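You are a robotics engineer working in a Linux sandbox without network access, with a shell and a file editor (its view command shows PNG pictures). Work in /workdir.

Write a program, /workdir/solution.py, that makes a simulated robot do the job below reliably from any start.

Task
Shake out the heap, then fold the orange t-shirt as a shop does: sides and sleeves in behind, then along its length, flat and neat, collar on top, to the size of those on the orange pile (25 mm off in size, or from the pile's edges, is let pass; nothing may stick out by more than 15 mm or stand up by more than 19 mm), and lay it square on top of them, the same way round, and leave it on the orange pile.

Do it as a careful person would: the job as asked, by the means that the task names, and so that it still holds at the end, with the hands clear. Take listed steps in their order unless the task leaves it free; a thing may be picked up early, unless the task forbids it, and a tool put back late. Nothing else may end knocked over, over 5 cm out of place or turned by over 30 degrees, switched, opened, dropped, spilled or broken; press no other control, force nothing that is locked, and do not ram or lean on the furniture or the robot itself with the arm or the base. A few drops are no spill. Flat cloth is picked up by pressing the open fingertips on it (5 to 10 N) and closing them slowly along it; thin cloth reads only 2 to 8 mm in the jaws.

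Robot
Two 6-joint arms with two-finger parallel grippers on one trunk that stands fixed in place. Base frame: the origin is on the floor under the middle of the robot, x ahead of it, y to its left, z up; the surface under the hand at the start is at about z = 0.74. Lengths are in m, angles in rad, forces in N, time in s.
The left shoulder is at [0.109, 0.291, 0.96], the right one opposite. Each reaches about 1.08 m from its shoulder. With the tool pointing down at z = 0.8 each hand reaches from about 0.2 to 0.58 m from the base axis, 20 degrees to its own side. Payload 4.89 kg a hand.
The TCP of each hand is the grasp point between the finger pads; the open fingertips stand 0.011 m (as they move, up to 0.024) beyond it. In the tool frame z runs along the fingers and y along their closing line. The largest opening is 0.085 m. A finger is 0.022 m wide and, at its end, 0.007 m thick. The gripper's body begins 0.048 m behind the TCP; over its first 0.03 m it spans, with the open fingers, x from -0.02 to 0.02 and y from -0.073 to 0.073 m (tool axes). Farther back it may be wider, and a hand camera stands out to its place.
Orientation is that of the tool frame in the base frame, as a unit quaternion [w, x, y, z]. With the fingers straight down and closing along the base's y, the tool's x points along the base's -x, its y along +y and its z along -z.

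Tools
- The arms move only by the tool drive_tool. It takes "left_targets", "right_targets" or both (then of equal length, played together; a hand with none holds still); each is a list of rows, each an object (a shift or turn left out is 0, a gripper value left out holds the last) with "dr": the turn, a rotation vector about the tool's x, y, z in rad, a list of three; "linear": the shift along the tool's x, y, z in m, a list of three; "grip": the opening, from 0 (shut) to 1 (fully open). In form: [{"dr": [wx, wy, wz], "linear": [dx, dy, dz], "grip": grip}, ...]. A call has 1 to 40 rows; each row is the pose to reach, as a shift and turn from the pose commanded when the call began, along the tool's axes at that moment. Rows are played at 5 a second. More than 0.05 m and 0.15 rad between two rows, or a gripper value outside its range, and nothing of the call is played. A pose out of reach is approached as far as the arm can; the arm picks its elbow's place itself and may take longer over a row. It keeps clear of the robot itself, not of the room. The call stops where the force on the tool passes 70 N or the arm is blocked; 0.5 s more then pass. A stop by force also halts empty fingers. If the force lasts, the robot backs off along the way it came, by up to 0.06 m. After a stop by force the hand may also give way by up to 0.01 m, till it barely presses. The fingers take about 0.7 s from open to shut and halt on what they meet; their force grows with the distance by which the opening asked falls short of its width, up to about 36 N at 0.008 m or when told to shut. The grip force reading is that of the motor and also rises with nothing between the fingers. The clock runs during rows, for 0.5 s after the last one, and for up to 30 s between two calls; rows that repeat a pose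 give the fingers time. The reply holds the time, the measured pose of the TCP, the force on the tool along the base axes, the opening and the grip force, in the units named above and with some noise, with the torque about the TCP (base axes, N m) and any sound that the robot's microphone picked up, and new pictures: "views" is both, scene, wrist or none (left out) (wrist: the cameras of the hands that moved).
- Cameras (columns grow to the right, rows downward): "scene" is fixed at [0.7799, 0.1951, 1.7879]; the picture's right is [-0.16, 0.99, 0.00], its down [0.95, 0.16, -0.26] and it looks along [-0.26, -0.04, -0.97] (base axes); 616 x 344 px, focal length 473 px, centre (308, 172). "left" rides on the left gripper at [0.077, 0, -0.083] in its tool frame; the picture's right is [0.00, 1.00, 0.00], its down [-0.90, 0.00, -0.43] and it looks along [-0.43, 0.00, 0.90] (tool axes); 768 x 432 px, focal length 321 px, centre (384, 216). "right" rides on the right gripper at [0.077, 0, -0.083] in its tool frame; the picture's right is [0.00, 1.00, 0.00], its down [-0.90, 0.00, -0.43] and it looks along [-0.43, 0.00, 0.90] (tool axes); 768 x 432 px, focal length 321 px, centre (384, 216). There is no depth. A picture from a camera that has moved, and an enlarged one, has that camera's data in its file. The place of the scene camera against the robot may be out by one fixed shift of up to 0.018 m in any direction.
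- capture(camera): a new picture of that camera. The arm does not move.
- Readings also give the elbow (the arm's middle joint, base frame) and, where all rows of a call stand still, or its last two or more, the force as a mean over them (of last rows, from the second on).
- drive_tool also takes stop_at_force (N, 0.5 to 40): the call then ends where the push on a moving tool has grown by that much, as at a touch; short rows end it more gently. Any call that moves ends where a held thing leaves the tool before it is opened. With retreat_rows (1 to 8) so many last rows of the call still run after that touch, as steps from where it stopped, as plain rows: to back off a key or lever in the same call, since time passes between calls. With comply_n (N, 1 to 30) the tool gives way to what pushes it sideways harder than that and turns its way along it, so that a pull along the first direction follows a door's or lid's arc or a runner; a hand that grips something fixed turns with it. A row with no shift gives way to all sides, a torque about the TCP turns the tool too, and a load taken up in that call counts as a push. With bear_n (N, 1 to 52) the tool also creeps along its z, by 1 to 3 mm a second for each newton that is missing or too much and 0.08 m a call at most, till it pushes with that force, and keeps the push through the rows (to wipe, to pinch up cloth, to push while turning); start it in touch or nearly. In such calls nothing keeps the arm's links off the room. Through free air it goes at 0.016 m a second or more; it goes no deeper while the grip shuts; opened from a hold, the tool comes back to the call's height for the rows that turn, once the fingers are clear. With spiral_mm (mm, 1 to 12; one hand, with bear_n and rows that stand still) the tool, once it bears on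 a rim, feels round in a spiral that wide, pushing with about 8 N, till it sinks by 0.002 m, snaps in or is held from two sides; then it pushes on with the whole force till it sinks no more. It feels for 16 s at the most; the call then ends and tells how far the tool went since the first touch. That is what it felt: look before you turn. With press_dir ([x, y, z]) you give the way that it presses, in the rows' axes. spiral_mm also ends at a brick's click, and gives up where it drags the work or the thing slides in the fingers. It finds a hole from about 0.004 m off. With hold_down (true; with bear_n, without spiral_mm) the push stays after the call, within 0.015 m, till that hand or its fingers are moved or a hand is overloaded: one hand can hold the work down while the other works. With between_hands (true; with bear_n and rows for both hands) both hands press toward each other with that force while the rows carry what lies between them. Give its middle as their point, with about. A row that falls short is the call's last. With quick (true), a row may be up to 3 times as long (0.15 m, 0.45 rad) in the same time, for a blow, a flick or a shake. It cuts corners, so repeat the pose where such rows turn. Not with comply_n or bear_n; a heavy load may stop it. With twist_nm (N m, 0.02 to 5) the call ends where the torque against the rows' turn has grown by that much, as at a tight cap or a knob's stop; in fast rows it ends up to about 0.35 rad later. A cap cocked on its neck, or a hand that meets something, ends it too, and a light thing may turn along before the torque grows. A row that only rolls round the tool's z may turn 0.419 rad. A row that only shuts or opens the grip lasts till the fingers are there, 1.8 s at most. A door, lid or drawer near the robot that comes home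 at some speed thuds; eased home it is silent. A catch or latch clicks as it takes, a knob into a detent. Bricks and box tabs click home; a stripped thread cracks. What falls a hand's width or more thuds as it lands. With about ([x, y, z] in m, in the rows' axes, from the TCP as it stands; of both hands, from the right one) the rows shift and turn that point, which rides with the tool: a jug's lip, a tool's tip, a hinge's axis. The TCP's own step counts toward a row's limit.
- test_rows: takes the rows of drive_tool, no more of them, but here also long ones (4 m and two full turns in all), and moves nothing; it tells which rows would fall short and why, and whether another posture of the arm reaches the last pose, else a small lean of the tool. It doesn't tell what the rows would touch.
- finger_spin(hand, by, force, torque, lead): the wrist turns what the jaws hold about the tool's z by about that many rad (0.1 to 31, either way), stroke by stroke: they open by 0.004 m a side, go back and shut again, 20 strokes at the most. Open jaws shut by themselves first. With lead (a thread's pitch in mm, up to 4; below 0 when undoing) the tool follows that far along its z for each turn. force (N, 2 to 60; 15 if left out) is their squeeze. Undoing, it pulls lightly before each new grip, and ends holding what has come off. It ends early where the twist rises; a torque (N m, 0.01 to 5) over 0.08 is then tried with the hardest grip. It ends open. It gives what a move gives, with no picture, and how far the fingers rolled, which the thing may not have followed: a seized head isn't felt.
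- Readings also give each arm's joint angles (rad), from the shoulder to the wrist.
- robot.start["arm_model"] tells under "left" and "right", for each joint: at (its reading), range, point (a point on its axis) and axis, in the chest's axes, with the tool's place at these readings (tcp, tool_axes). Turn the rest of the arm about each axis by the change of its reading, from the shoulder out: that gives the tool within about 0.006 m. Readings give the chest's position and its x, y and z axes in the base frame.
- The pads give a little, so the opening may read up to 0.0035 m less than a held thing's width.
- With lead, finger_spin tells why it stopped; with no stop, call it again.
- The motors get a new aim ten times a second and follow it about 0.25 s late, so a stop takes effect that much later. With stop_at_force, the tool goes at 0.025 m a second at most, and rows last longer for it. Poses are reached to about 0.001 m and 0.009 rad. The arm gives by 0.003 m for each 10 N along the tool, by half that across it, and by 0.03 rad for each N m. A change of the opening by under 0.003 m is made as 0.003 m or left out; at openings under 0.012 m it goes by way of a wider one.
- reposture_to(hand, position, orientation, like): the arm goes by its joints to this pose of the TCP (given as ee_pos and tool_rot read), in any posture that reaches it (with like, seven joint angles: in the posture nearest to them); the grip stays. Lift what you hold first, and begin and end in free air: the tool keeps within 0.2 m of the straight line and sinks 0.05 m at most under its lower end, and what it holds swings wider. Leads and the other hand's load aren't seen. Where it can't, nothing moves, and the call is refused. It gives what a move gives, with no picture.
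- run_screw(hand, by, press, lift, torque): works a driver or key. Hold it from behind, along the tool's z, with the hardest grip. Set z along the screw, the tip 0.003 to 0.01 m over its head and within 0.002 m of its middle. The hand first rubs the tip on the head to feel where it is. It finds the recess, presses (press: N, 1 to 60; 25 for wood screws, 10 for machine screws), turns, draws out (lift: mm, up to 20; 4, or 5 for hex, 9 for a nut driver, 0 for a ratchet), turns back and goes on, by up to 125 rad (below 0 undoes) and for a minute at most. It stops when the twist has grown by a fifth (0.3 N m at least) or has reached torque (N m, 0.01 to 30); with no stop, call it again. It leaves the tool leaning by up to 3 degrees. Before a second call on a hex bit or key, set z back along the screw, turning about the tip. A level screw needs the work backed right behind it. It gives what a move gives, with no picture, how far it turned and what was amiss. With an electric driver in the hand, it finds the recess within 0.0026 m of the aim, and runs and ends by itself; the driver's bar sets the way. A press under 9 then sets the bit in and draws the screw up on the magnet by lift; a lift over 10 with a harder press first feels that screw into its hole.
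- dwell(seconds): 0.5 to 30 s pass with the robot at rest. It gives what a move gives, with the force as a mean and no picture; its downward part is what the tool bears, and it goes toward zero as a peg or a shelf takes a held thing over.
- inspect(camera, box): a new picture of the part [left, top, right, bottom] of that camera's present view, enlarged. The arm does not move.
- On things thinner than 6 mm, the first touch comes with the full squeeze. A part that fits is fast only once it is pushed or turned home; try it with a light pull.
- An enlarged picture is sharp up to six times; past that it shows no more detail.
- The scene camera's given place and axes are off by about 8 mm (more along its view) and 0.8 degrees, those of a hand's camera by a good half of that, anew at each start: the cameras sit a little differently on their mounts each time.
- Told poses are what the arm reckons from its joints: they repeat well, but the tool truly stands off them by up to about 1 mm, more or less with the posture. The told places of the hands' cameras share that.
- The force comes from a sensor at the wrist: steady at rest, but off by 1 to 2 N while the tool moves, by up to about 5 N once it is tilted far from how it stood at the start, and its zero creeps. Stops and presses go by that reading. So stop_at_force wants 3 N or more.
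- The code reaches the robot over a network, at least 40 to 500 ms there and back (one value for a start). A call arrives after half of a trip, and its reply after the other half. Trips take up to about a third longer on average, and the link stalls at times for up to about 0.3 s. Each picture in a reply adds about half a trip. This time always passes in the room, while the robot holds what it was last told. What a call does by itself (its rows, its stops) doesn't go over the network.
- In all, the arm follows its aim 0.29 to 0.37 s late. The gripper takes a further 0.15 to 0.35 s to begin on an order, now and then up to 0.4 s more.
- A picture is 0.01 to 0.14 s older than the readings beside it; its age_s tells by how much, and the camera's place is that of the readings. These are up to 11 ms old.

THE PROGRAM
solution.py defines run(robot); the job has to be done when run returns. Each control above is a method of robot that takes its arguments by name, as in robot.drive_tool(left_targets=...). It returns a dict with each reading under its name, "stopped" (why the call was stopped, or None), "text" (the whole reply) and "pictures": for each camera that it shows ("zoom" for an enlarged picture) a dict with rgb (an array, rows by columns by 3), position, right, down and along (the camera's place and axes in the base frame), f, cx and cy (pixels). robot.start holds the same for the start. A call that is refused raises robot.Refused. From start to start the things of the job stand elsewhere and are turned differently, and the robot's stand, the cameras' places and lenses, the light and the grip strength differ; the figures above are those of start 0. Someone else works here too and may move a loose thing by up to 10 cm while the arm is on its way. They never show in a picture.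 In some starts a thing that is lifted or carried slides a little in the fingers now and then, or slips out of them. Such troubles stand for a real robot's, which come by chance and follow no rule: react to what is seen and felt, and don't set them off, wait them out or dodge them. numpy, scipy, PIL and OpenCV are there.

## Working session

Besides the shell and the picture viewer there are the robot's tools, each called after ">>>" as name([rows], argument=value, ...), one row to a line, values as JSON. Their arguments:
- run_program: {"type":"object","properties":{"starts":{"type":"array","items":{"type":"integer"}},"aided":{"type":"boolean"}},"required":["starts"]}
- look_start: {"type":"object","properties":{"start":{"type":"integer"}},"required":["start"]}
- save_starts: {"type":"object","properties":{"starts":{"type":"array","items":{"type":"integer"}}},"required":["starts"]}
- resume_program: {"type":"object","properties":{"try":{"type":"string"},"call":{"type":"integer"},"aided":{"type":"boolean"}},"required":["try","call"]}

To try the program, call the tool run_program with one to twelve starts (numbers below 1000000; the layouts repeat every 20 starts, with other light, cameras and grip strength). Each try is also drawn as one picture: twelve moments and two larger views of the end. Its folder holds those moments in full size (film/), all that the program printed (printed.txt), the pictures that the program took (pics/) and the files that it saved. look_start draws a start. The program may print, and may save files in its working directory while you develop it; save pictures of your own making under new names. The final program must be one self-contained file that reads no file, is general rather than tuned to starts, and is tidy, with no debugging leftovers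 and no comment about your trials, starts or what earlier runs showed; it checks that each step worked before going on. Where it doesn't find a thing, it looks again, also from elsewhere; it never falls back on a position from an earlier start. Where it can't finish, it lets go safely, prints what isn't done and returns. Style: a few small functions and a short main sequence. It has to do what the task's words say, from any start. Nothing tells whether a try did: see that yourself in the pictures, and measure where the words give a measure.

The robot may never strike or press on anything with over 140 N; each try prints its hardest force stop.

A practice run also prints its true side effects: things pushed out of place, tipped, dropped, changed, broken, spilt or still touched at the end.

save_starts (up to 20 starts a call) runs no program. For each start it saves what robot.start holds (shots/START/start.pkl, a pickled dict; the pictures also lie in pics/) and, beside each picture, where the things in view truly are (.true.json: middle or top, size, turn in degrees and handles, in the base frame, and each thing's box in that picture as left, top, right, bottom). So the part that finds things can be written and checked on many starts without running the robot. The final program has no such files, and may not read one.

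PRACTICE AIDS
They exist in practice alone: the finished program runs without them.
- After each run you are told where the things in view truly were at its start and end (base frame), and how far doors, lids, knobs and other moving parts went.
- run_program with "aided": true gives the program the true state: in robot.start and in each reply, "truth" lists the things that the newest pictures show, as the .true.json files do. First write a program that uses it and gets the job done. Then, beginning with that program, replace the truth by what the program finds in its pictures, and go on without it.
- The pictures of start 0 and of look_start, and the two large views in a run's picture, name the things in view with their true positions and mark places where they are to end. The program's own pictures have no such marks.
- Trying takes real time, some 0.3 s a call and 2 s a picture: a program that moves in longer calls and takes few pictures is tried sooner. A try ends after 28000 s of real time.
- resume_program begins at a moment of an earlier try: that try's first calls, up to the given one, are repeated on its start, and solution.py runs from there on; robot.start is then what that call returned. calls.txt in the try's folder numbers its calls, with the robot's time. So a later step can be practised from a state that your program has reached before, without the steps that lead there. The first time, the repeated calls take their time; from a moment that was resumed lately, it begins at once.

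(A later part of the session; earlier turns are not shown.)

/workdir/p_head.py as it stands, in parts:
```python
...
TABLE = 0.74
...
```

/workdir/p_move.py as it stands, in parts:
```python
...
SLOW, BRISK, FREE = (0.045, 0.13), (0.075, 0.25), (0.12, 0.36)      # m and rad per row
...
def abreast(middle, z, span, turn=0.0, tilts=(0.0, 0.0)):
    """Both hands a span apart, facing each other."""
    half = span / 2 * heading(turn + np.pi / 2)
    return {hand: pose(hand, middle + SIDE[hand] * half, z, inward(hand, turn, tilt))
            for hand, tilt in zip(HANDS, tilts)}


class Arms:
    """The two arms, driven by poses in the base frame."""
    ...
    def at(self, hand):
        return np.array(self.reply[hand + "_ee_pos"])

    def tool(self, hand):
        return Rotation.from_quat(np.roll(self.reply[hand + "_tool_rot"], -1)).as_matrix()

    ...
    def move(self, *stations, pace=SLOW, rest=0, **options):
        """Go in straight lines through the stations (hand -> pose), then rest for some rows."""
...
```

```bash
cd /workdir; ls; cat build.sh; wc -l p_*.py; cat p_head.py
```

```text
body.py
build.sh
cal.py
clear.py
diags.py
e1.py
e2.py
e3.py
e_pinch.py
edges.py
fin.py
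fin2.py
flare.py
gaps.py
geo.py
hangw.py
hem.py
holds.py
keep_009.py
keep_013.py
keep_014.py
keep_015.py
kin.py
lib0.py
meas.py
mk.py
mock.py
mock2.py
montage.py
old_head_013.py
old_move_013.py
old_see_013.py
old_steps_013.py
own.py
p_dbg.py
p_head.py
p_move.py
p_see.py
p_steps.py
passes.py
pics
pilechk.py
runs
see.py
seq.py
shots
solution.py
st.py
start0
strips.py
summ.py
surv.py
t1.py
t2.py
t3.py
t4.py
t5.py
t6.py
t7.py
t8.py
t9.py
tags.py
tips.py
top.py
v
variants.txt
weak.py
#!/bin/bash
cd /workdir
cat p_head.py p_see.py p_move.py p_steps.py > body.py
( cat body.py; echo "VARIANTS = $(cat variants.txt 2>/dev/null || echo {})"; cat p_dbg.py ) > solution.py
cat p_head.py p_see.py > see.py
   36 p_dbg.py
   68 p_head.py
  185 p_move.py
  142 p_see.py
  432 p_steps.py
  863 total
"""Shake out the heaped t-shirt, fold it as a shop does and lay it on the orange pile.

The shirt is hung by its lowest point until the hands have two opposite corners, spread face up
with the collar to the right, and folded under three times: near side, far side, lower half.
"""
from contextlib import suppress

import cv2
import numpy as np
from scipy import ndimage, optimize
from scipy.spatial.transform import Rotation

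LEFT, RIGHT = HANDS = ("left", "right")
OTHER = {LEFT: RIGHT, RIGHT: LEFT}
SIDE = {LEFT: 1.0, RIGHT: -1.0}
ARM_BASE = {LEFT: np.array([0.06, 0.42]), RIGHT: np.array([0.06, -0.42])}
TABLE = 0.74
PILE_TOP = TABLE + 0.045
MIDDLE = np.array([0.56, -0.12])    # of the free table, where the shirt is hung up
WIDTH, LENGTH = 0.286, 0.372        # a folded shirt

# Half of the shirt's outline as (u, v): u across from its middle, v from the collar to the hem.
HALF = np.array([[0, 0.017], [0.045, 0.013], [0.078, 0], [0.093, 0.015], [0.21, 0.074], [0.373, 0.193],
                 [0.285, 0.317], [0.24, 0.299], [0.242, 0.67], [0, 0.67]])
HEM_CORNER = HALF[8]
# The same for a folded shirt, about its middle.
FOLDED = np.array([[0, -0.156], [0.045, -0.162], [0.072, -0.174], [0.087, -0.159], [0.138, -0.142],
                   [0.138, 0.179], [0, 0.179]])
WHEEL = 0.182                       # v of the white wheel on the chest

CELL = 0.002
CORNER = np.array([0.26, -0.70])
GRID = CORNER + CELL * np.moveaxis(np.mgrid[:440, :690], 0, -1)


class Trouble(Exception):
    """A step did not work."""


def unit(v):
    return np.asarray(v, float) / np.linalg.norm(v)


def heading(angle):
    return np.array([np.cos(angle), np.sin(angle)])


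def angle_of(v):
    return np.arctan2(v[1], v[0])


class Frame:
    """Place of a flat thing: (u, v) on it -> (x, y). Its v axis points at the given angle."""

    def __init__(self, origin, angle):
        self.origin, self.angle = np.asarray(origin, float), angle
        self.axes = np.array([heading(angle - np.pi / 2), heading(angle)])

    def __call__(self, uv):
        return self.origin + np.asarray(uv) @ self.axes

    def local(self, xy):
        return (np.asarray(xy) - self.origin) @ self.axes.T


def mean_frame(frames):
    return Frame(np.mean([frame.origin for frame in frames], axis=0), np.unwrap([frame.angle for frame in frames]).mean())
```

```bash
cd /workdir; cat p_move.py
```

```text
# ---------------------------------------------------------------- moving

SLOW, BRISK, FREE = (0.045, 0.13), (0.075, 0.25), (0.12, 0.36)      # m and rad per row
TIP = 0.024                         # the shut fingertips stand this far beyond the TCP
RIDGE = 0.04                        # height of the ridge that fully opened fingers pinch up


def turned(vector):
    return Rotation.from_rotvec(vector).as_matrix()


def aim(direction, tilt=0.0):
    """The tool, leaning from straight down toward a direction, its camera behind, closing across it."""
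    return turned([0, 0, direction]) @ turned([0, np.pi - tilt, 0])


def inward(hand, turn=0.0, tilt=0.0):
    """The tool facing the other hand. Without a turn, the hands stand in a line along y."""
    return aim(turn - SIDE[hand] * np.pi / 2, tilt)


def outward_angle(hand, xy):
    return angle_of(np.asarray(xy)[:2] - ARM_BASE[hand])


def pose(hand, xy, z, tool):
    """A position and this orientation, leant away from the shoulder as far as the arm's reach needs."""
    place, direction = np.r_[xy[:2], z], outward_angle(hand, xy)
    for lean in np.arange(0, 1.7, 0.03):
        leant = turned(np.r_[heading(direction - np.pi / 2), 0] * lean) @ tool
        wrist = place - 0.2425 * leant[:, 2] - np.r_[ARM_BASE[hand], 0.96]
        plane = angle_of(wrist) + SIDE[hand] * np.arcsin(min(1, 0.127 / np.hypot(*wrist[:2])))
        normal = np.r_[heading(plane + np.pi / 2), 0]
        wrist -= 0.1 * unit(np.cross(leant[:, 2], normal))
        if np.linalg.norm(wrist - normal * (wrist @ normal)) < 0.8:
            break
    return place, leant


def abreast(middle, z, span, turn=0.0, tilts=(0.0, 0.0)):
    """Both hands a span apart, facing each other."""
    half = span / 2 * heading(turn + np.pi / 2)
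    return {hand: pose(hand, middle + SIDE[hand] * half, z, inward(hand, turn, tilt))
            for hand, tilt in zip(HANDS, tilts)}


class Arms:
    """The two arms, driven by poses in the base frame."""

    def __init__(self, robot):
        self.robot, self.reply = robot, robot.start

    def at(self, hand):
        return np.array(self.reply[hand + "_ee_pos"])

    def tool(self, hand):
        return Rotation.from_quat(np.roll(self.reply[hand + "_tool_rot"], -1)).as_matrix()

    def holds(self, hand):
        return 0.0008 < self.reply[hand + "_finger_gap"] < 0.02

    def thickness(self, hand):
        """Of the cloth in the fingers, as it would be without their squeeze."""
        return self.reply[hand + "_finger_gap"] + 3e-5 * self.reply[hand + "_finger_force"]

    def span(self):
        return np.linalg.norm(self.at(LEFT) - self.at(RIGHT))

    def shifted(self, hands, shift):
        return {hand: (self.at(hand) + shift, self.tool(hand)) for hand in hands}

    def picture(self, camera):
        reply = self.robot.capture(camera=camera)
        DBG.truth(reply)  #D
        return reply["pictures"][camera]

    def play(self, steps, grips=None, **options):
        """One row for each step (hand -> pose); grips is hand -> an opening, or one for each row."""
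        for first in range(0, len(steps), 40):
            rows = {}
            for hand in steps[0]:
                place, tool = self.at(hand), self.tool(hand)
                rows[hand + "_targets"] = mine = []
                for i, step in list(enumerate(steps))[first:first + 40]:
                    mine.append({"linear": (tool.T @ (step[hand][0] - place)).tolist(),
                                 "dr": Rotation.from_matrix(tool.T @ step[hand][1]).as_rotvec().tolist()})
                    if hand in (grips or {}):
                        mine[-1]["grip"] = float(np.broadcast_to(grips[hand], len(steps))[i])
            try:
                self.reply = self.robot.drive_tool(**rows, **options)
            except self.robot.Refused as refusal:
                self.reply = self.robot.dwell(seconds=0.5)
                raise Trouble(refusal)
            DBG.call(self)  #D
            if self.reply["stopped"]:
                raise Trouble(self.reply["stopped"])

    def move(self, *stations, pace=SLOW, rest=0, **options):
        """Go in straight lines through the stations (hand -> pose), then rest for some rows."""
        now = self.shifted({hand for station in stations for hand in station}, 0)
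        steps = []
        for station in stations:
            goal = {**now, **station}
            ways = {hand: (goal[hand][0] - place, Rotation.from_matrix(tool.T @ goal[hand][1]).as_rotvec())
                    for hand, (place, tool) in now.items()}
            count = 1 + int(max(max(np.linalg.norm(way, axis=1) / pace) for way in ways.values()))
            steps += [{hand: (place + share * ways[hand][0], tool @ turned(share * ways[hand][1]))
                       for hand, (place, tool) in now.items()} for share in np.arange(1, count + 1) / count]
            now = goal
        self.play(steps + [now] * rest, quick=pace != SLOW, **options)

    def carry(self, *stations, hands=HANDS, **options):
        """Move with the cloth, and check that it is still held."""
        if options.get("rest") != 3: options.setdefault("views", "both")  #D
        self.move(*stations, **options)
        if not all(self.holds(hand) for hand in hands):
            raise Trouble("the shirt slipped out of the fingers")


def pinch(arms, bench, spots, opening=0.5, thickness=0.0035, toward=None):
    """Pinch up a ridge this thick at the spots (hand -> xy, tool). The finger on the given side stays put.

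    The wider the fingers start, the more layers they gather; the shirt's front alone is too little.
    """
    shut = np.r_[np.zeros(7), np.linspace(0, 1, 8)[1:], 1, 1]
    middle = np.mean([xy for xy, _ in spots.values()], axis=0)
    for _ in range(3):
        advance = 0.013 * opening ** 2      # of the fingertips, as they shut
        above = {hand: pose(hand, xy, bench.ground(xy) + thickness + 0.0335 - advance, tool)
                 for hand, (xy, tool) in spots.items()}
        arms.move({hand: (place + [0, 0, 0.06], tool) for hand, (place, tool) in above.items()},
                  pace=FREE, grips=dict.fromkeys(spots, opening), rest=1)
        arms.move(above)
        slide = {hand: arms.tool(hand)[:, 1] * RIDGE * opening for hand in spots}
        slide = {hand: way * (0.5 if toward is None else np.sign(way[:2] @ toward)) for hand, way in slide.items()}
        rises = 0.6 * advance * (1 - (1 - np.r_[0, shut[:-1]]) ** 2)
        arms.play([{hand: (arms.at(hand) + share * slide[hand] + [0, 0, rise], arms.tool(hand)) for hand in spots}
                   for share, rise in zip(shut, rises)], dict.fromkeys(spots, opening * (1 - shut)), bear_n=7)
        with suppress(Trouble):             # a miss shows in the fingers
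            arms.move(*[arms.shifted(spots, [0, 0, z]) for z in (0.001, 0.002, 0.003, 0.006, 0.015)],
                      views="wrist",  #D
                      grips=dict.fromkeys(spots, 0), rest=1)
        DBG.note("pinched", {hand: round(1000 * arms.thickness(hand), 1) for hand in spots})  #D
        # Try again wider, further from the shirt's edge, and after what was gathered.
        spots = {hand: (xy + 0.09 * (middle - xy) + arms.holds(hand) * slide[hand][:2] / 2, tool)
                 for hand, (xy, tool) in spots.items() if arms.thickness(hand) < thickness}
        opening = min(1, opening + 0.15)
        if not spots:
            return
    if not all(map(arms.holds, spots)):
        raise Trouble("the cloth could not be pinched up")


def tauten(arms, step=0.012):
    """Draw the hands apart until the cloth between them just begins to pull."""
    way, pulls = unit(arms.at(LEFT) - arms.at(RIGHT)), []
    for widening in (0, step, step, step, step):
        arms.carry({hand: (arms.at(hand) + SIDE[hand] * way * widening / 2, arms.tool(hand)) for hand in HANDS}, rest=3)
        pulls.append(np.subtract(arms.reply["right_mean force"], arms.reply["left_mean force"]) @ way / 2)
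        if pulls[-1] - min(pulls) > 1.0:
            break
    DBG.note("taut", arms.span(), np.round(np.array(pulls) - min(pulls), 1).tolist())  #D


def let_go(arms, hands, onward=(0, 0)):
    """Open the fingers and draw them off upward, brushing the pinched ridge over on the way."""
    path = [(0, 0)] * 4 + [(0.02, 0.01), (0.045, 0.025), (0.045, 0.1)]
    arms.move(*[arms.shifted(hands, np.r_[np.multiply(onward, ahead), up]) for ahead, up in path],
              grips=dict.fromkeys(hands, 0.35))


def put_down(arms, hand, xy):
    """Lower what this hand holds onto the table and let go, with the other hand out of the way."""
    other = OTHER[hand]
    arms.move({hand: (np.r_[xy, TABLE + 0.12], aim(outward_angle(hand, xy), 0.3)),
               other: (np.r_[MIDDLE + [0, SIDE[other] * 0.4], 1.15], inward(other))}, pace=BRISK)
    let_go(arms, [hand])


def single_hold(arms):
    """The one hand that keeps hold of the shirt, if any."""
    if all(map(arms.holds, HANDS)):
        let_go(arms, [LEFT])
    return next((hand for hand in HANDS if arms.holds(hand)), None)
```

```bash
cd /workdir; cat p_steps.py; cat p_dbg.py
```

```text
# ---------------------------------------------------------------- the work place

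class Bench:
    """What the hands' cameras know of the table, the pile and the shirt."""

    def __init__(self, arms):
        self.arms, self.stacked = arms, False
        pictures = self.look_down({LEFT: (0.6, 0.42), RIGHT: (0.62, -0.48)})
        self.table = {hand: table_colour(picture) for hand, picture in pictures.items()}
        seen = colours(pictures[RIGHT], level(TABLE))
        wood = (np.abs(seen - self.table[RIGHT]) < [0.1, 0.15, 0.5]).all(-1)
        x, y = GRID[:, 0, 0], GRID[0, :, 1]
        self.near = x[np.argmax(wood[:, (y > -0.48) & (y < -0.3)].mean(1) > 0.5)]
        self.right = y[np.argmax(wood[(x > 0.45) & (x < 0.95)].mean(0) > 0.5)]
        self.pile = self.find_pile()
        DBG.note("bench", self.near, self.right)  #D

    def look_down(self, places, turn=0.0):
        self.arms.move({hand: (np.r_[xy, 1.25], inward(hand, SIDE[hand] * turn)) for hand, xy in places.items()},
                       pace=FREE, grips=dict.fromkeys(places, 1), rest=2, views="wrist")
        DBG.note("looked")  #D
        return {hand: self.arms.reply["pictures"].get(hand) or self.arms.picture(hand) for hand in places}

    def look_twice(self, places):
        """Pictures from two opposite sides, between which the errors of the cameras' mounts cancel."""
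        looks = [self.look_down({hand: np.add(xy, [0, SIDE[hand] * aside]) for hand, xy in places.items()}, turn)
                 for aside, turn in ((0.08, 0), (-0.08, np.pi - 0.05))]
        self.arms.move({hand: (np.r_[xy, 1.25], inward(hand)) for hand, xy in places.items()}, pace=FREE)
        return {hand: [look[hand] for look in looks] for hand in places}

    def pile_in(self, pictures, around, radius, least):
        """The pile's frame has its origin in the middle, and v runs from the collar to the fold."""
        frames = []
        for picture in pictures:
            cloth, _ = cloth_and_print(orangeness(colours(picture, level(PILE_TOP - 0.005)), self.table[LEFT]))
            frame, share = find_shape(cloth * within(around, radius + 0.26), outline(FOLDED, mirrored(FOLDED)),
                                      np.radians(np.arange(140, 221, 4)))
            DBG.note("one pile", frame.origin, np.degrees(frame.angle) - 270, share)  #D
            if share < least or np.linalg.norm(frame.origin - around) > radius:
                raise Trouble("the orange pile is not seen")
            frames.append(frame)
        DBG.note("pile", mean_frame(frames).origin, np.degrees(mean_frame(frames).angle) % 360 - 270)  #D
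        return mean_frame(frames)

    def find_pile(self):
        for place in ((0.6, 0.4), (0.62, 0.2), (0.7, 0.55)):
            with suppress(Trouble):
                rough = self.pile_in(self.look_down({LEFT: place}).values(), place, 0.35, 0.55).origin
                return self.pile_in(self.look_twice({LEFT: rough})[LEFT], rough, 0.05, 0.55)
        raise Trouble("the orange pile is not seen")

    def follow_pile(self, pictures):
        """Take the pile's new place if it has plainly moved; the old one was measured with no shirt lying on it."""
        with suppress(Trouble):
            now, ends = self.pile_in(pictures, self.pile.origin, 0.13, 0.5), [[0, -0.15], [0, 0.15]]
            if np.linalg.norm(now(ends) - self.pile(ends), axis=1).max() > 0.03:
                DBG.note("pile moved")  #D
                self.pile = now

    def pile_edge(self, x):
        """y of the right edge of the pile's board, taken on to this x."""
        corner = self.pile([-WIDTH / 2 - 0.015, 0])
        return corner[1] + (x - corner[0]) * np.tan(self.pile.angle)

    def on_pile(self, xy, margin):
        return (np.abs(self.pile.local(xy)) < [WIDTH / 2 + margin, LENGTH / 2 + margin]).all(-1)

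    def ground(self, xy, margin=0.008):
        return PILE_TOP if self.on_pile(xy, margin) else TABLE

    def room(self):
        """Where to fold: x of the near fold and y of the collar. If room is short, the hem goes well onto the pile."""
        x = self.near + 0.1
        y = min(self.pile_edge(x), self.pile_edge(x + WIDTH)) - HEM_CORNER[1] + 0.003
        if y > self.right - 0.03:
            return x, min(y, self.right + 0.02)
        x = self.pile([0.02 - WIDTH / 2, 0.075 - LENGTH / 2])[0] - WIDTH
        return x, max(self.pile_edge(0.6) - 0.555, self.pile_edge(x + WIDTH) - 0.555, self.right + 0.01)

    def chart(self, pictures):
        """The shirt on the free table as seen from above, each place from the nearest camera."""
        orange, nearest = np.zeros(GRID.shape[:2]), np.full(GRID.shape[:2], np.inf)
        for hand, picture in pictures.items():
            seen = orangeness(colours(picture, level(TABLE + 0.005)), self.table[hand])
            away = np.where(seen != 0, np.linalg.norm(GRID - picture["position"][:2], axis=-1), np.inf)
            orange, nearest = np.where(away < nearest, seen, orange), np.minimum(away, nearest)
        orange[(GRID[..., 0] < self.near + 0.006) | (GRID[..., 1] < self.right + 0.004) | self.on_pile(GRID, 0.025)] = 0
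        DBG.save(orange)  #D
        return cloth_and_print(orange)

    def survey(self):
        """The cloth, and the frame of a shirt that should lie face up with its collar to the right."""
        cloth, white = self.chart(self.look_down({LEFT: (0.62, 0.09), RIGHT: (0.62, -0.46)}))
        shirt = find_front(white)
        DBG.note("front", shirt.origin, np.degrees(shirt.angle))  #D
        if abs(shirt.angle - np.pi / 2) > 0.5:
            raise Trouble("the shirt lies askew")
        return cloth, shirt


# ---------------------------------------------------------------- shaking out

def find_heap(bench):
    """A spot in the thick of the shirt, and where the top of a heap that shows there really is."""
    for place in ((0.62, -0.48), (0.62, -0.15), (0.8, -0.35)):
        picture = bench.look_down({LEFT: (0.6, 0.35), RIGHT: place})[RIGHT]
        depth = CELL * ndimage.distance_transform_edt(bench.chart({RIGHT: picture})[0] > 0)
        if depth.max() > 0.02:
            spot = GRID[largest(depth > 0.6 * depth.max())].mean(0)
            if value_at(depth, [spot]) < 0.015:
                spot = GRID[np.unravel_index(depth.argmax(), depth.shape)]
            return spot, spot + 0.07 * (picture["position"][:2] - spot)
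    raise Trouble("the shirt is not seen")


def pick_up(arms, bench):
    """Take the shirt with the right hand: from the pile, by the top of the heap, or pinched where it lies flat."""
    if bench.stacked:
        bench.look_down({LEFT: (0.45, 0.65), RIGHT: MIDDLE})
        pinch(arms, bench, {RIGHT: (bench.pile.origin, inward(RIGHT))})
        bench.stacked = False
        return
    spot, top = find_heap(bench)
    DBG.note("heap", spot, top)  #D
    floor = bench.ground(top)
    arms.move({RIGHT: pose(RIGHT, top, floor + 0.2, aim(0.8))}, pace=FREE, grips={RIGHT: 0.7})
    arms.move({RIGHT: pose(RIGHT, top, floor + 0.07, aim(0.8))}, rest=1)
    arms.move(*[arms.shifted([RIGHT], [0, 0, 0.001 * i]) for i in range(8)], grips={RIGHT: 0})
    DBG.note("grabbed")  #D
    if not arms.holds(RIGHT):
        pinch(arms, bench, {RIGHT: (find_heap(bench)[0], aim(0.8))})


def hang_up(arms, bench, hand, height):
    """Let the shirt hang from one hand alone, and return its lowest point as the other hand sees it."""
    other, side, outward = OTHER[hand], SIDE[hand], outward_angle(hand, MIDDLE)
    top = pose(hand, MIDDLE, height, aim(outward, 1.57 if height > 1.5 else 1.05))
    eye = np.r_[0.5, MIDDLE[1] - side * 0.36, 1.02], aim(side * 1.41, 1.08)
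    if arms.holds(other):
        aside = np.r_[MIDDLE - [0, side * 0.33], 1.15], aim(side * 1.0, 0.7)
        arms.carry({hand: (np.r_[MIDDLE + [0, side * 0.07], 1.25], aim(outward, 0.8)), other: aside},
                   hands=[hand], pace=BRISK)
        stations = [{other: aside}] * 3
    else:
        z = min(arms.at(hand)[2] + 0.18, 1.25)
        stations = [{hand: pose(hand, arms.at(hand), z, arms.tool(hand))},
                    {hand: pose(hand, MIDDLE, max(z, 1.1), aim(outward, 0.6)),
                     other: (eye[0] + [0, -side * 0.05, 0.15], inward(other))}]
    arms.carry(*stations, {hand: top, other: eye}, hands=[hand], pace=BRISK, grips={other: 1}, rest=3)
    picture = arms.picture(other)
    sideways = np.r_[heading(angle_of(MIDDLE - picture["position"][:2]) + np.pi / 2), 0]
    floor = 0.91 if other == RIGHT and height > 1.5 else TABLE + 0.07       # the right hand sees the pile behind it
    drop, offset = np.mgrid[0:height - floor:0.003, -0.22:0.22:0.003]
    points = top[0] + offset[..., None] * sideways - drop[..., None] * [0, 0, 1]
    seen = colours(picture, points)
    shirt = points[largest((orangeness(seen, bench.table[other]) > 0) & (seen[..., 2] > 2.9))]
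    lowest = shirt[shirt[:, 2] < shirt[:, 2].min() + 0.006].mean(0)
    DBG.note("hang", hand, "length", height - lowest[2])  #D
    return lowest


def catch_lowest(arms, bench, hand, lowest, catcher):
    """Trail the hanging shirt's lowest point on the table and pinch it there."""
    other, side = OTHER[hand], SIDE[hand]
    touch = arms.at(hand) - [0, 0, lowest[2] - TABLE]
    tool = aim(outward_angle(hand, MIDDLE), 1.4 if touch[2] > 1.36 else 1.05)
    arms.carry(*[{hand: (touch + [0, side * y, z], tool),
                  other: (np.r_[MIDDLE + [0, side * y2], z2], inward(other, 0, tilt))}
                 for y, z, y2, z2, tilt in ((0, 0.02, -0.2, 0.98, 0.4), (0.12, -0.05, -0.1, 0.96, 0.2),
                                            (0.32, -0.17, 0.02, 0.93, 0))], hands=[hand], views="wrist")
    cloth, _ = bench.chart({other: arms.reply["pictures"][other]})
    spot = tip_of((cloth > 0) & (np.abs(GRID - [lowest[0], MIDDLE[1] + side * 0.03]).max(-1) < 0.17), [0, -side])
    DBG.note("tip", spot)  #D
    if catcher == hand:
        put_down(arms, hand, MIDDLE + [0, side * 0.26])
    pinch(arms, bench, {catcher: (spot, inward(catcher))})


def take_corners(arms, bench, hand, fresh):
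    """Pass the shirt from hand to hand by its lowest point until two far corners are held; their distance."""
    for _ in range(6):
        lowest = hang_up(arms, bench, hand, 1.45 if fresh else 1.66)
        length = arms.at(hand)[2] - lowest[2]
        # Held in its middle, the shirt mostly hangs lowest with a sleeve, which is for the right hand.
        catcher = RIGHT if fresh and length < 0.47 else OTHER[hand]
        catch_lowest(arms, bench, hand, lowest, catcher)
        if length > 0.69:
            return min(length - 0.045, 0.7)
        hand, fresh = catcher, False
        DBG.limit(arms)  #D
    raise Trouble("no two corners were found")


def hang_between(arms, span, hang, y, turn=0.0):
    """Lift the shirt clear of the table between the hands, the right one at y."""
    lifted = max(arms.at(LEFT)[2], arms.at(RIGHT)[2], TABLE + 0.2)
    middle = [np.clip((arms.at(LEFT)[0] + arms.at(RIGHT)[0]) / 2, 0.5, 0.75), y + span / 2]
    arms.carry({hand: pose(hand, arms.at(hand), lifted, inward(hand, turn)) for hand in HANDS},
               abreast(middle, TABLE + hang + 0.04, span, turn), pace=BRISK)
    DBG.note("hanging")  #D


def draw_out(arms, bench, hang, start, end, y, height, turn=0.0):
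    """Touch down with the hanging shirt at x = start, and draw it out till the hands are at x = end and this height."""
    span, way = arms.span(), np.sign(end - start)
    last = abreast([end, y + span / 2], TABLE, span, turn)
    floor = {hand: bench.ground(place[:2], 0.035) for hand, (place, _) in last.items()}

    def station(x, z):
        return {hand: pose(hand, place, max(TABLE + z, floor[hand] + min(z, height)), inward(hand, turn))
                for hand, (place, _) in abreast([x, y + span / 2], TABLE, span, turn).items()}

    arms.carry(station(start, hang + 0.04), station(start, hang + 0.01), pace=BRISK)
    slope = min(1, (abs(end - start) - 0.05) / (hang - 0.06))
    arms.carry(*[station(start + way * (0.03 + slope * drop), max(height, hang - 0.02 - drop))
                 for drop in np.linspace(0, hang - 0.08, 4)], station(end, height))
    DBG.note("laid")  #D


def shake_out(arms, bench):
    """End with the shirt spread face up and the left hand on a hem corner; returns the shirt's frame."""
    hand = single_hold(arms)
    fresh = hand is None
    if fresh:
        pick_up(arms, bench)
    shoulder = outline(np.vstack([mirrored(HALF[1:3]), HALF[:8], [[0.241, 0.42]]]))
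    for _ in range(4):
        span = take_corners(arms, bench, hand or RIGHT, fresh)
        y = min(bench.pile_edge(0.6), 0.15) + 0.02 - span
        hang_between(arms, span, 0.48, y)
        arms.play([arms.shifted(HANDS, [x, 0, 0]) for x in (0.09, 0.09, -0.04, -0.04, 0.09, 0.09, 0, 0)], quick=True)
        tauten(arms, 0.02)
        draw_out(arms, bench, 0.48, bench.near + 0.54, bench.near + 0.03, y, 0.08)
        let_go(arms, [RIGHT])
        cloth, white = bench.chart(bench.look_down({RIGHT: (0.66, -0.38)}))
        shirt, share = find_shape(cloth, shoulder, np.radians(np.arange(110, 151, 4)))
        spread = share > 0.7 and np.linalg.norm(shirt(HEM_CORNER) - arms.at(LEFT)[:2]) < 0.15
        DBG.note("diag", share, np.degrees(shirt.angle), spread, np.sum(white & within(shirt([0, WHEEL]), 0.06)), shirt(HEM_CORNER))  #D
        if spread and np.sum(white & within(shirt([0, WHEEL]), 0.06)) > 100:
            return shirt
        # Begin again from the free sleeve: hung by that one, the shirt shows its other face.
        sleeve = shirt([0.33, 0.203]) if spread else tip_of(cloth > 0, [1, 0])
        pinch(arms, bench, {RIGHT: (sleeve, aim(0))})
        hand, fresh = RIGHT, False
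        DBG.limit(arms)  #D
    raise Trouble("the shirt would not spread out")


def lay_flat(arms, bench, shirt):
    """Take the shoulder above the held hem corner and lay the shirt out with its collar to the right."""
    pinch(arms, bench, {RIGHT: (shirt([0.18, 0.085]), inward(RIGHT, shirt.angle - np.pi / 2))})
    y, turn = bench.room()[1] + 0.085, -0.1
    hang_between(arms, np.clip(arms.span(), 0.52, 0.56), 0.56, y, turn)
    tauten(arms, 0.015)
    draw_out(arms, bench, 0.56, bench.near + 0.02, bench.near + 0.545, y, 0.05, turn)
    let_go(arms, HANDS)


# ---------------------------------------------------------------- folding

SHOULDER_V, HEM_V = 0.07, 0.635         # where the side folds are pinched
TOP_WIDTH, HEM_WIDTH = 0.248, 0.266     # between the side folds; the shoulders widen as the shirt is carried
SIDE_PINCH, CROSS_PINCH = 0.75, 0.9     # openings that gather two layers and four


def hem_spot(shirt, edge, inset):
    """The point near the hem that lies this far in from the shirt's near edge, measured square to that edge."""
    return Frame(shirt([edge(LENGTH), LENGTH]), shirt.angle - np.arctan(edge[1]))([inset, HEM_V - LENGTH])


def pinch_fold_line(arms, bench, cloth, top, hem, side):
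    """Pinch the shirt a little way in from its shoulder and from its hem."""
    way = unit(hem - top)
    top = top + way * np.nan_to_num(0.13 - reach(cloth, top + 0.1 * way, -way))
    top = top + way * max(0, bench.right + 0.022 - top[1])
    # On the pile the hem does not show, and it falls short by the step that it climbs.
    unseen = -0.02 if bench.on_pile(hem, 0.015) else -0.008
    hem = hem + way * min(0.03, np.nan_to_num(reach(cloth, hem - 0.1 * way, way) - 0.135, nan=unseen))
    DBG.note("fold line", top, hem, bench.ground(hem))  #D
    tools = {hand: inward(hand, angle_of(way) - np.pi / 2) for hand in HANDS}
    pinch(arms, bench, {LEFT: (hem, tools[LEFT]), RIGHT: (top, tools[RIGHT])}, SIDE_PINCH, toward=[side, 0])


def fold_near_side(arms, bench):
    """Lift the shirt by the near fold line and lay it down again over the side that hangs from it."""
    cloth, shirt = bench.survey()
    hem = hem_spot(shirt, side_line(cloth, shirt, -1, first=0.36), HEM_CORNER[0] - TOP_WIDTH / 2)
    pinch_fold_line(arms, bench, cloth, shirt([-TOP_WIDTH / 2, SHOULDER_V]), hem, side=1)
    x, y = bench.room() + np.array([RIDGE * SIDE_PINCH - 0.005, SHOULDER_V])
    hang_between(arms, arms.span(), 0.51, y)
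    tauten(arms)
    draw_out(arms, bench, 0.51, x + 0.485, x, y, 0.032)
    let_go(arms, HANDS, [-1, 0])


def fold_far_side(arms, bench):
    """Turn the far fold line up like a page until its side hangs free, and lay it back over that side."""
    cloth, shirt = bench.survey()
    near = side_line(cloth, shirt, -1)
    if abs(near(WHEEL) + TOP_WIDTH / 2) > 0.035:
        raise Trouble("the near side is not folded in")
    top = shirt([near(SHOULDER_V) + TOP_WIDTH, SHOULDER_V])
    pinch_fold_line(arms, bench, cloth, top, hem_spot(shirt, near, HEM_WIDTH), side=-1)
    tauten(arms)
    held, width = arms.shifted(HANDS, 0), TOP_WIDTH - RIDGE * SIDE_PINCH
    across = heading(angle_of(arms.at(LEFT) - arms.at(RIGHT)) - np.pi / 2)

    def page(*path):
        """Stations at these distances and heights from the near fold."""
        return [{hand: pose(hand, place[:2] + (u - width) * across, place[2] + z - 0.015, tool)
                 for hand, (place, tool) in held.items()} for u, z in path]

    arms.carry(*page(*[(width - 0.006) * heading(angle) for angle in (0.2, 0.56, 0.98, 1.36)]), rest=1)
    DBG.note("page up")  #D
    arms.carry(*page((0.052, width - 0.04), (width - 0.015, 0.025), (width + 0.01, 0.007)))
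    DBG.note("page down")  #D
    let_go(arms, HANDS, across)


def find_strip(cloth, white):
    """The frame of the shirt with both sides folded in, on the line midway between its edges."""
    shirt = find_front(white)
    near, far = (side_line(cloth, shirt, side) for side in (-1, 1))
    collar, end = (shirt([(near(v) + far(v)) / 2, v]) for v in (0, LENGTH))
    DBG.note("strip", (far - near)([0.07, 0.372, 0.635]), collar, end, np.degrees(angle_of(end - collar)))  #D
    top, hem = (far - near)([SHOULDER_V, HEM_V])
    if abs(top - TOP_WIDTH) > 0.028 or abs(hem - HEM_WIDTH) > 0.05 or abs((near + far)[1] / 2) > 0.14:
        raise Trouble("the sides are not folded straight and to size")
    return Frame(collar, angle_of(end - collar))


def fold_onto_pile(arms, bench):
    """Lift the strip by its cross fold, so that its lower half hangs behind, and lay it on the pile."""
    looks = bench.look_twice({LEFT: bench.pile.origin, RIGHT: (0.6, bench.room()[1] + 0.25)})
    DBG.note("strip seen")  #D
    strip = mean_frame([find_strip(*bench.chart({RIGHT: picture})) for picture in looks[RIGHT]])
    bench.follow_pile(looks[LEFT])
    fold, turn, tilts = LENGTH + 0.01, strip.angle - np.pi, (0.1, 0.28)
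    hands = abreast(strip([0, fold]), TABLE, 0.18, turn, tilts)
    arms.move({hand: (place + [0, SIDE[hand] * 0.1, 0.3], tool) for hand, (place, tool) in hands.items()}, pace=FREE)
    pinch(arms, bench, {hand: (place[:2], tool) for hand, (place, tool) in hands.items()},
          CROSS_PINCH, thickness=0.006, toward=-strip.axes[1])
    free = fold - RIDGE * CROSS_PINCH       # from the fingertips to the collar
    span, up = arms.span() + 0.008, PILE_TOP + free + 0.06
    arms.carry(*[abreast(strip([0, free - back]), z, span, turn, tilts)
                 for back, z in ((0, TABLE + 0.06), (0.02, TABLE + 0.12), (0.1, TABLE + 0.27), (0.1, up))])
    DBG.note("packet hangs")  #D
    pile, squared = bench.pile, bench.pile.angle - np.pi

    def over_pile(v, height):
        """Both hands with their fingertips this far from where the collar belongs, and this high."""
        return abreast(pile([0.005, v - fold / 2 - 0.01]), PILE_TOP + height + TIP, span, squared, tilts)

    arms.carry(abreast((strip([0, free]) + pile([0, -0.2])) / 2, up, span, (turn + squared) / 2, tilts),
               over_pile(-0.01, free + 0.036), rest=3)
    arms.carry(over_pile(-0.01, free), over_pile(0.035, free - 0.038), over_pile(0.175, free - 0.173),
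               over_pile(free - 0.04, 0.044), over_pile(free + 0.006, 0.016))
    DBG.note("packet laid")  #D
    bench.stacked = True
    let_go(arms, HANDS, pile.axes[1])


# ---------------------------------------------------------------- checking

def pile_height(arms, bench):
    """z of the pile's highest point, as the right hand sees it from the side."""
    eye, tool = bench.pile([-0.36, 0]), aim(bench.pile.angle - np.pi / 2, 1.1)
    arms.move({RIGHT: (np.r_[eye, 1.0], tool)}, {RIGHT: (np.r_[eye, 0.865], tool)}, pace=FREE, rest=2, views="wrist")
    DBG.note("final side")  #D
    z, v = np.mgrid[PILE_TOP:PILE_TOP + 0.15:0.001, -0.2:0.2:0.002]
    seen = colours(arms.reply["pictures"][RIGHT], np.dstack([bench.pile(np.dstack([0 * v, v])), z]))
    arms.move({RIGHT: (np.r_[eye - [0, 0.1], 1.15], inward(RIGHT))}, pace=FREE)
    return z[largest((orangeness(seen, bench.table[RIGHT]) > 0) & (seen[..., 2] > 2.9))].max()


def check_pile(arms, bench):
    """The print must lie square in the pile's middle, and nothing may stick out or stand up."""
    pile, fronts, beyond = bench.pile, [], []
    arms.move({RIGHT: (np.r_[pile([-0.45, 0]), 1.15], inward(RIGHT))}, pace=FREE, grips={RIGHT: 1})
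    for picture in bench.look_twice({LEFT: pile.origin})[LEFT]:
        cloth, white = cloth_and_print(orangeness(colours(picture, level(PILE_TOP + 0.022)), bench.table[LEFT]))
        fronts.append(find_front(white & bench.on_pile(GRID, 0)))
        beyond.append([reach(cloth, pile(point - 0.04 * normal), normal @ pile.axes) - 0.04
                       for point, normal in zip(*outline(FOLDED, mirrored(FOLDED)))])
    DBG.note("final")  #D
    front, height = mean_frame(fronts), pile_height(arms, bench)
    DBG.note("check", 1000 * pile.local(front([0, LENGTH / 2])), np.degrees(np.arcsin(front.axes[1] @ pile.axes[0])), np.int32(1000 * np.sort(np.nan_to_num(np.mean(beyond, axis=0)))[-4:]), height)  #D
    if np.abs(pile.local(front([0, LENGTH / 2]))).max() > 0.028 or front.axes[1] @ pile.axes[1] < np.cos(0.12):
        raise Trouble("the shirt does not lie square on the pile")
    if np.sum(np.mean(beyond, axis=0) > 0.021) > 2:
        raise Trouble("the shirt sticks out over the pile's edge")
    if height > PILE_TOP + 0.055:
        raise Trouble("the shirt does not lie flat")


def stand_clear(arms):
    """Put down what is still held, and raise the open hands."""
    with suppress(Trouble):
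        hand = single_hold(arms)
        if hand:
            put_down(arms, hand, MIDDLE)
    with suppress(Trouble):
        arms.move({hand: (np.r_[0.55, SIDE[hand] * 0.35, 1.25], inward(hand)) for hand in HANDS},
                  pace=FREE, grips=dict.fromkeys(HANDS, 1))


ATTEMPTS, PATIENCE = 5, 800             # no new attempt is begun after so many seconds


def run(robot):
    arms, bench = Arms(robot), None
    DBG.begin(robot)  #D
    for _ in range(ATTEMPTS):
        try:
            bench = bench or Bench(arms)
            shirt = shake_out(arms, bench)
            lay_flat(arms, bench, shirt)
            fold_near_side(arms, bench)
            fold_far_side(arms, bench)
            fold_onto_pile(arms, bench)
            check_pile(arms, bench)
            print("The shirt lies folded on the orange pile.")
            return
        except Trouble as trouble:
            print("Trouble:", trouble)
            DBG.note("TROUBLE", repr(trouble))  #D
            if arms.reply["t"] > PATIENCE:
                break
    stand_clear(arms)
    print("Not done: the shirt does not lie neatly folded on the orange pile.")


# ---- development only
import time, traceback
class DBG:
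    n, t0, seen = 0, time.time(), {}
    def begin(robot):
        global PATIENCE
        PATIENCE = 100
    def note(*a):
        with open("log.txt", "a") as f, np.printoptions(precision=3, suppress=True): print("#", *[round(float(x), 3) if isinstance(x, float) else x for x in a], file=f)
    def truth(reply):
        for t in reply.get("truth") or []:
            if t["name"] == "folded orange t-shirt" and t["centre"][2] > 0.765 or t["name"] == "shirt board":
                now = np.r_[t["centre"][:2], t["yaw"] / 300]
                if np.abs(now - DBG.seen.get(t["name"], 9)).max() > 0.002:
                    DBG.seen[t["name"]] = now
                    with open("log.txt", "a") as f: print("      true", t["name"], t["centre"], t["yaw"], file=f)
            if t["name"] == "orange t-shirt":
                with open("log.txt", "a") as f: print("      own", t["own_corners"], "neck", t["neck"], "top", t["top_z"], "corners", t["corners"], file=f)
    def call(arms):
        r = arms.reply
        with open("log.txt", "a") as f:
            print("[%.0f t=%.1f]" % (time.time() - DBG.t0, r["t"]), *["%s %s F%s g%.1f/%.0f" % (h[0], np.round(r[h + "_ee_pos"], 3).tolist(), r[h + "_ft_force"], 1000 * r[h + "_finger_gap"], r[h + "_finger_force"]) for h in HANDS], r["stopped"] or "", "PIC" if r.get("pictures") else "", r["text"][:300] if "short" in r["text"] or "reach" in r["text"] else "", file=f)
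        DBG.truth(r)
    def save(cloth):
        DBG.n += 1; cv2.imwrite("chart%02d.png" % DBG.n, np.uint8(128 + 100 * cloth)[::-1, ::-1]); DBG.note("chart", DBG.n)
    def limit(arms):
        if arms.reply["t"] > 170: raise End
class End(BaseException): pass
_run = run
def run(robot):
    try: _run(robot)
    except End: DBG.note('END')
    except Exception:
        DBG.note(traceback.format_exc()); print(traceback.format_exc()[-200:])
```

```bash
cd /workdir; cat p_see.py
```

```text
# ---------------------------------------------------------------- seeing

def colours(picture, points):
    """Redness, yellowness and log brightness at these 3-D points; NaN where they are out of sight."""
    rays = points - np.asarray(picture["position"])
    depth = np.maximum(rays @ np.asarray(picture["along"]), 1e-6)
    a, b = rays @ np.asarray(picture["right"]) / depth, rays @ np.asarray(picture["down"]) / depth
    r, g, blue = np.moveaxis(np.log(cv2.GaussianBlur(picture["rgb"].astype(np.float32), (0, 0), 0.8) + 4), -1, 0)
    columns, rows = (np.float32(picture[c] + picture["f"] * t - 0.5) for c, t in (("cx", a), ("cy", b)))
    seen = cv2.remap(np.dstack([r - g, g - blue, g]), columns, rows, cv2.INTER_LINEAR, borderValue=[np.nan] * 3)
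    seen[(b > 0.10) & (np.abs(a) > 0.36 - 0.3 * b)] = np.nan        # behind the open fingers
    return seen


def level(z):
    return np.dstack([GRID, np.full(GRID.shape[:2], z)])


def table_colour(picture):
    seen = colours(picture, level(TABLE))[(GRID[..., 0] > 0.45) & (np.abs(GRID[..., 1]) < 0.45)]
    seen = seen[np.isfinite(seen[:, 0])]
    return np.median(seen[seen[:, 2] > np.percentile(seen[:, 2], 60)], axis=0)


def orangeness(seen, table):
    """+1 on orange cloth, -1 off it, 0 where nothing is seen."""
    return np.nan_to_num(np.clip((seen[..., 0] - table[0] - 0.15) / 0.08, -1, 1))


def value_at(image, xy):
    cells = np.moveaxis((np.asarray(xy) - CORNER) / CELL, -1, 0)
    return ndimage.map_coordinates(image, cells, order=1)


def largest(mask):
    labels, count = ndimage.label(ndimage.binary_opening(mask, iterations=2))
    if not count:
        raise Trouble("no cloth is seen")
    return labels == 1 + np.argmax(np.bincount(labels.ravel())[1:])


def within(xy, radius):
    return np.linalg.norm(GRID - xy, axis=-1) < radius


def tip_of(mask, way):
    """A spot just inside the end of the cloth that lies farthest this way."""
    points = GRID[largest(mask)]
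    tip = points[points @ way > (points @ way).max() - 0.004].mean(0)
    return points[np.linalg.norm(points - tip, axis=1) < 0.045].mean(0)


def cloth_and_print(orange):
    """The whole cloth (+1, -1 or 0 as above), and where it is printed on."""
    whole = ndimage.binary_fill_holes(orange > 0)
    return np.where(whole, 1, orange), whole & (orange < 0)


def outline(*lines):
    """Points and outward normals along lines that run anticlockwise round a shape."""
    points, normals = [], []
    for line in lines:
        for a, b in zip(np.asarray(line, float)[:-1], np.asarray(line, float)[1:]):
            n = max(1, round(np.linalg.norm(b - a) / 0.015))
            points += [a + (b - a) * (i + 0.5) / n for i in range(n)]
            normals += [unit([b[1] - a[1], a[0] - b[0]])] * n
    return np.array(points), np.array(normals)


def mirrored(line):
    return np.asarray(line)[::-1] * [-1, 1]


def agreement(cloth, frame, shape, margin):
    """For each outline point: 1 where cloth lies inside it and none outside."""
    points, normals = shape
    return (value_at(cloth, frame(points - margin * normals)) - value_at(cloth, frame(points + margin * normals))) / 2


def find_shape(cloth, shape, angles):
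    """The frame in which the outline fits the cloth best, and the share of its seen points that fit."""
    coarse = ndimage.gaussian_filter(cloth, 2)[::3, ::3].astype(np.float32)
    coarse, (points, normals), found = np.pad(coarse, 60), shape, []
    for frame in (Frame([0, 0], angle) for angle in angles):
        cells = [np.rint(frame(points + side * normals) / (3 * CELL)).astype(int) for side in (-0.012, 0.012)]
        low = np.vstack(cells).min(0)
        kernel = np.zeros(np.vstack(cells).max(0) - low + 1, np.float32)
        for where, sign in zip(cells, (1, -1)):
            np.add.at(kernel, tuple((where - low).T), sign)
        _, score, _, (column, row) = cv2.minMaxLoc(cv2.matchTemplate(coarse, kernel, cv2.TM_CCORR))
        found.append((score, CORNER + 3 * CELL * (np.array([row, column]) - low - 60), frame))
    _, origin, frame = max(found, key=lambda f: f[0])
    smooth = ndimage.gaussian_filter(cloth, 2.5)

    def moved(step):
        trial = Frame([0, 0], frame.angle + 4 * step[2])
        return Frame(origin + step[:2] + frame(points.mean(0)) - trial(points.mean(0)), trial.angle)

    best = moved(optimize.minimize(lambda step: -agreement(smooth, moved(step), shape, 0.005).sum(), np.zeros(3),
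                                   method="Nelder-Mead",
                                   options={"initial_simplex": np.eye(4, 3) * 0.006, "xatol": 2e-4}).x)
    seen = np.abs(value_at(cloth, best(points + 0.012 * normals))) > 0.01
    return best, np.sum(agreement(cloth, best, shape, 0.012) > 0.6) / max(seen.sum(), len(points) / 2)


def reach(cloth, start, way):
    """How far the cloth goes on from start along this unit vector; NaN if it runs out of sight."""
    steps = np.arange(0, 0.4, 0.001)
    lanes = start + steps[:, None, None] * way + np.linspace(-0.01, 0.01, 5)[:, None] * [way[1], -way[0]]
    profile = value_at(cloth, lanes).mean(1)
    end = np.argmax(profile <= 0)
    return steps[end] if profile[end:end + 8].min() < -0.5 else np.nan


def side_line(cloth, frame, side, first=0.08):
    """u of the cloth's edge on this side, as a straight function of v."""
    vs = np.arange(first, 0.59, 0.02)
    us = side * np.array([reach(cloth, frame([0, v]), side * frame.axes[0]) for v in vs])
    seen = np.isfinite(us)
    DBG.note("side", side, np.int32(1000 * us[seen]).tolist())  #D
    if seen.sum() < 3:
        raise Trouble("the shirt's side is not seen")
    line = np.poly1d(np.polyfit(vs[seen], us[seen], 1))
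    if np.nanmax(np.abs(us - line(vs))) > 0.025:
        raise Trouble("the shirt's side is not straight")
    return line


def find_front(white):
    """The shirt's frame from the wheel and the line of text on its chest."""
    blobs = ndimage.binary_fill_holes(ndimage.binary_closing(white, iterations=3))
    depth = CELL * ndimage.distance_transform_edt(blobs)
    if depth.max() < 0.018:
        raise Trouble("the shirt does not lie face up")
    wheel = GRID[blobs & within(GRID[np.unravel_index(depth.argmax(), depth.shape)], 0.052)].mean(0)
    text = GRID[white & within(wheel, 0.13) & ~within(wheel, 0.052)]
    if len(text) < 80:
        raise Trouble("the shirt's chest does not lie flat")
    across = np.linalg.eigh(np.cov(text.T))[1][:, 0]
    across *= np.sign(across @ (text.mean(0) - wheel))
    return Frame(wheel - WHEEL * across, angle_of(across))
```

```bash
cd /workdir; cat p_head.py p_see.py p_move.py | grep -v '#D$' > solution.py; cat >> solution.py <<'EOF'


def run(robot):
    arms = Arms(robot)
    def rows(goal):
        return {h + "_targets": [{"linear": (arms.tool(h).T @ (goal[h][0] - arms.at(h))).tolist(),
                "dr": Rotation.from_matrix(arms.tool(h).T @ goal[h][1]).as_rotvec().tolist(), "grip": 0.9}] for h in HANDS}
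    for mid, turn, low in (([0.55, -0.12], -np.pi / 2, TABLE + 0.03), ([0.6, 0.4], 0, 0.83)):
        arms.move(abreast(np.array(mid), 1.05, 0.2, turn, (0.1, 0.28)), pace=FREE, rest=1)
        for tilts in ((0.1, 0.28), (0.15, 0.35), (0.25, 0.4)):
            for span in (0.14, 0.12, 0.10, 0.08):
                for z in (low, 1.2):
                    r = robot.test_rows(**rows(abreast(np.array(mid), z, span, turn, tilts)))
                    print(mid, tilts, span, z, r["text"][:250].replace("\n", " "))
        for span in (0.12, 0.10, 0.08):
            goal = abreast(np.array(mid), 1.0, span, turn, (0.1, 0.28))
            try:
                arms.move(goal, rest=1, grips=dict.fromkeys(HANDS, 0.9))
            except Trouble as t:
                print("trouble", t)
            print("real", span, arms.span(), [np.round(arms.at(h) - goal[h][0], 4) for h in HANDS], arms.reply["text"][:200].replace("\n", " "))
EOF
```

```text
(no output)
```

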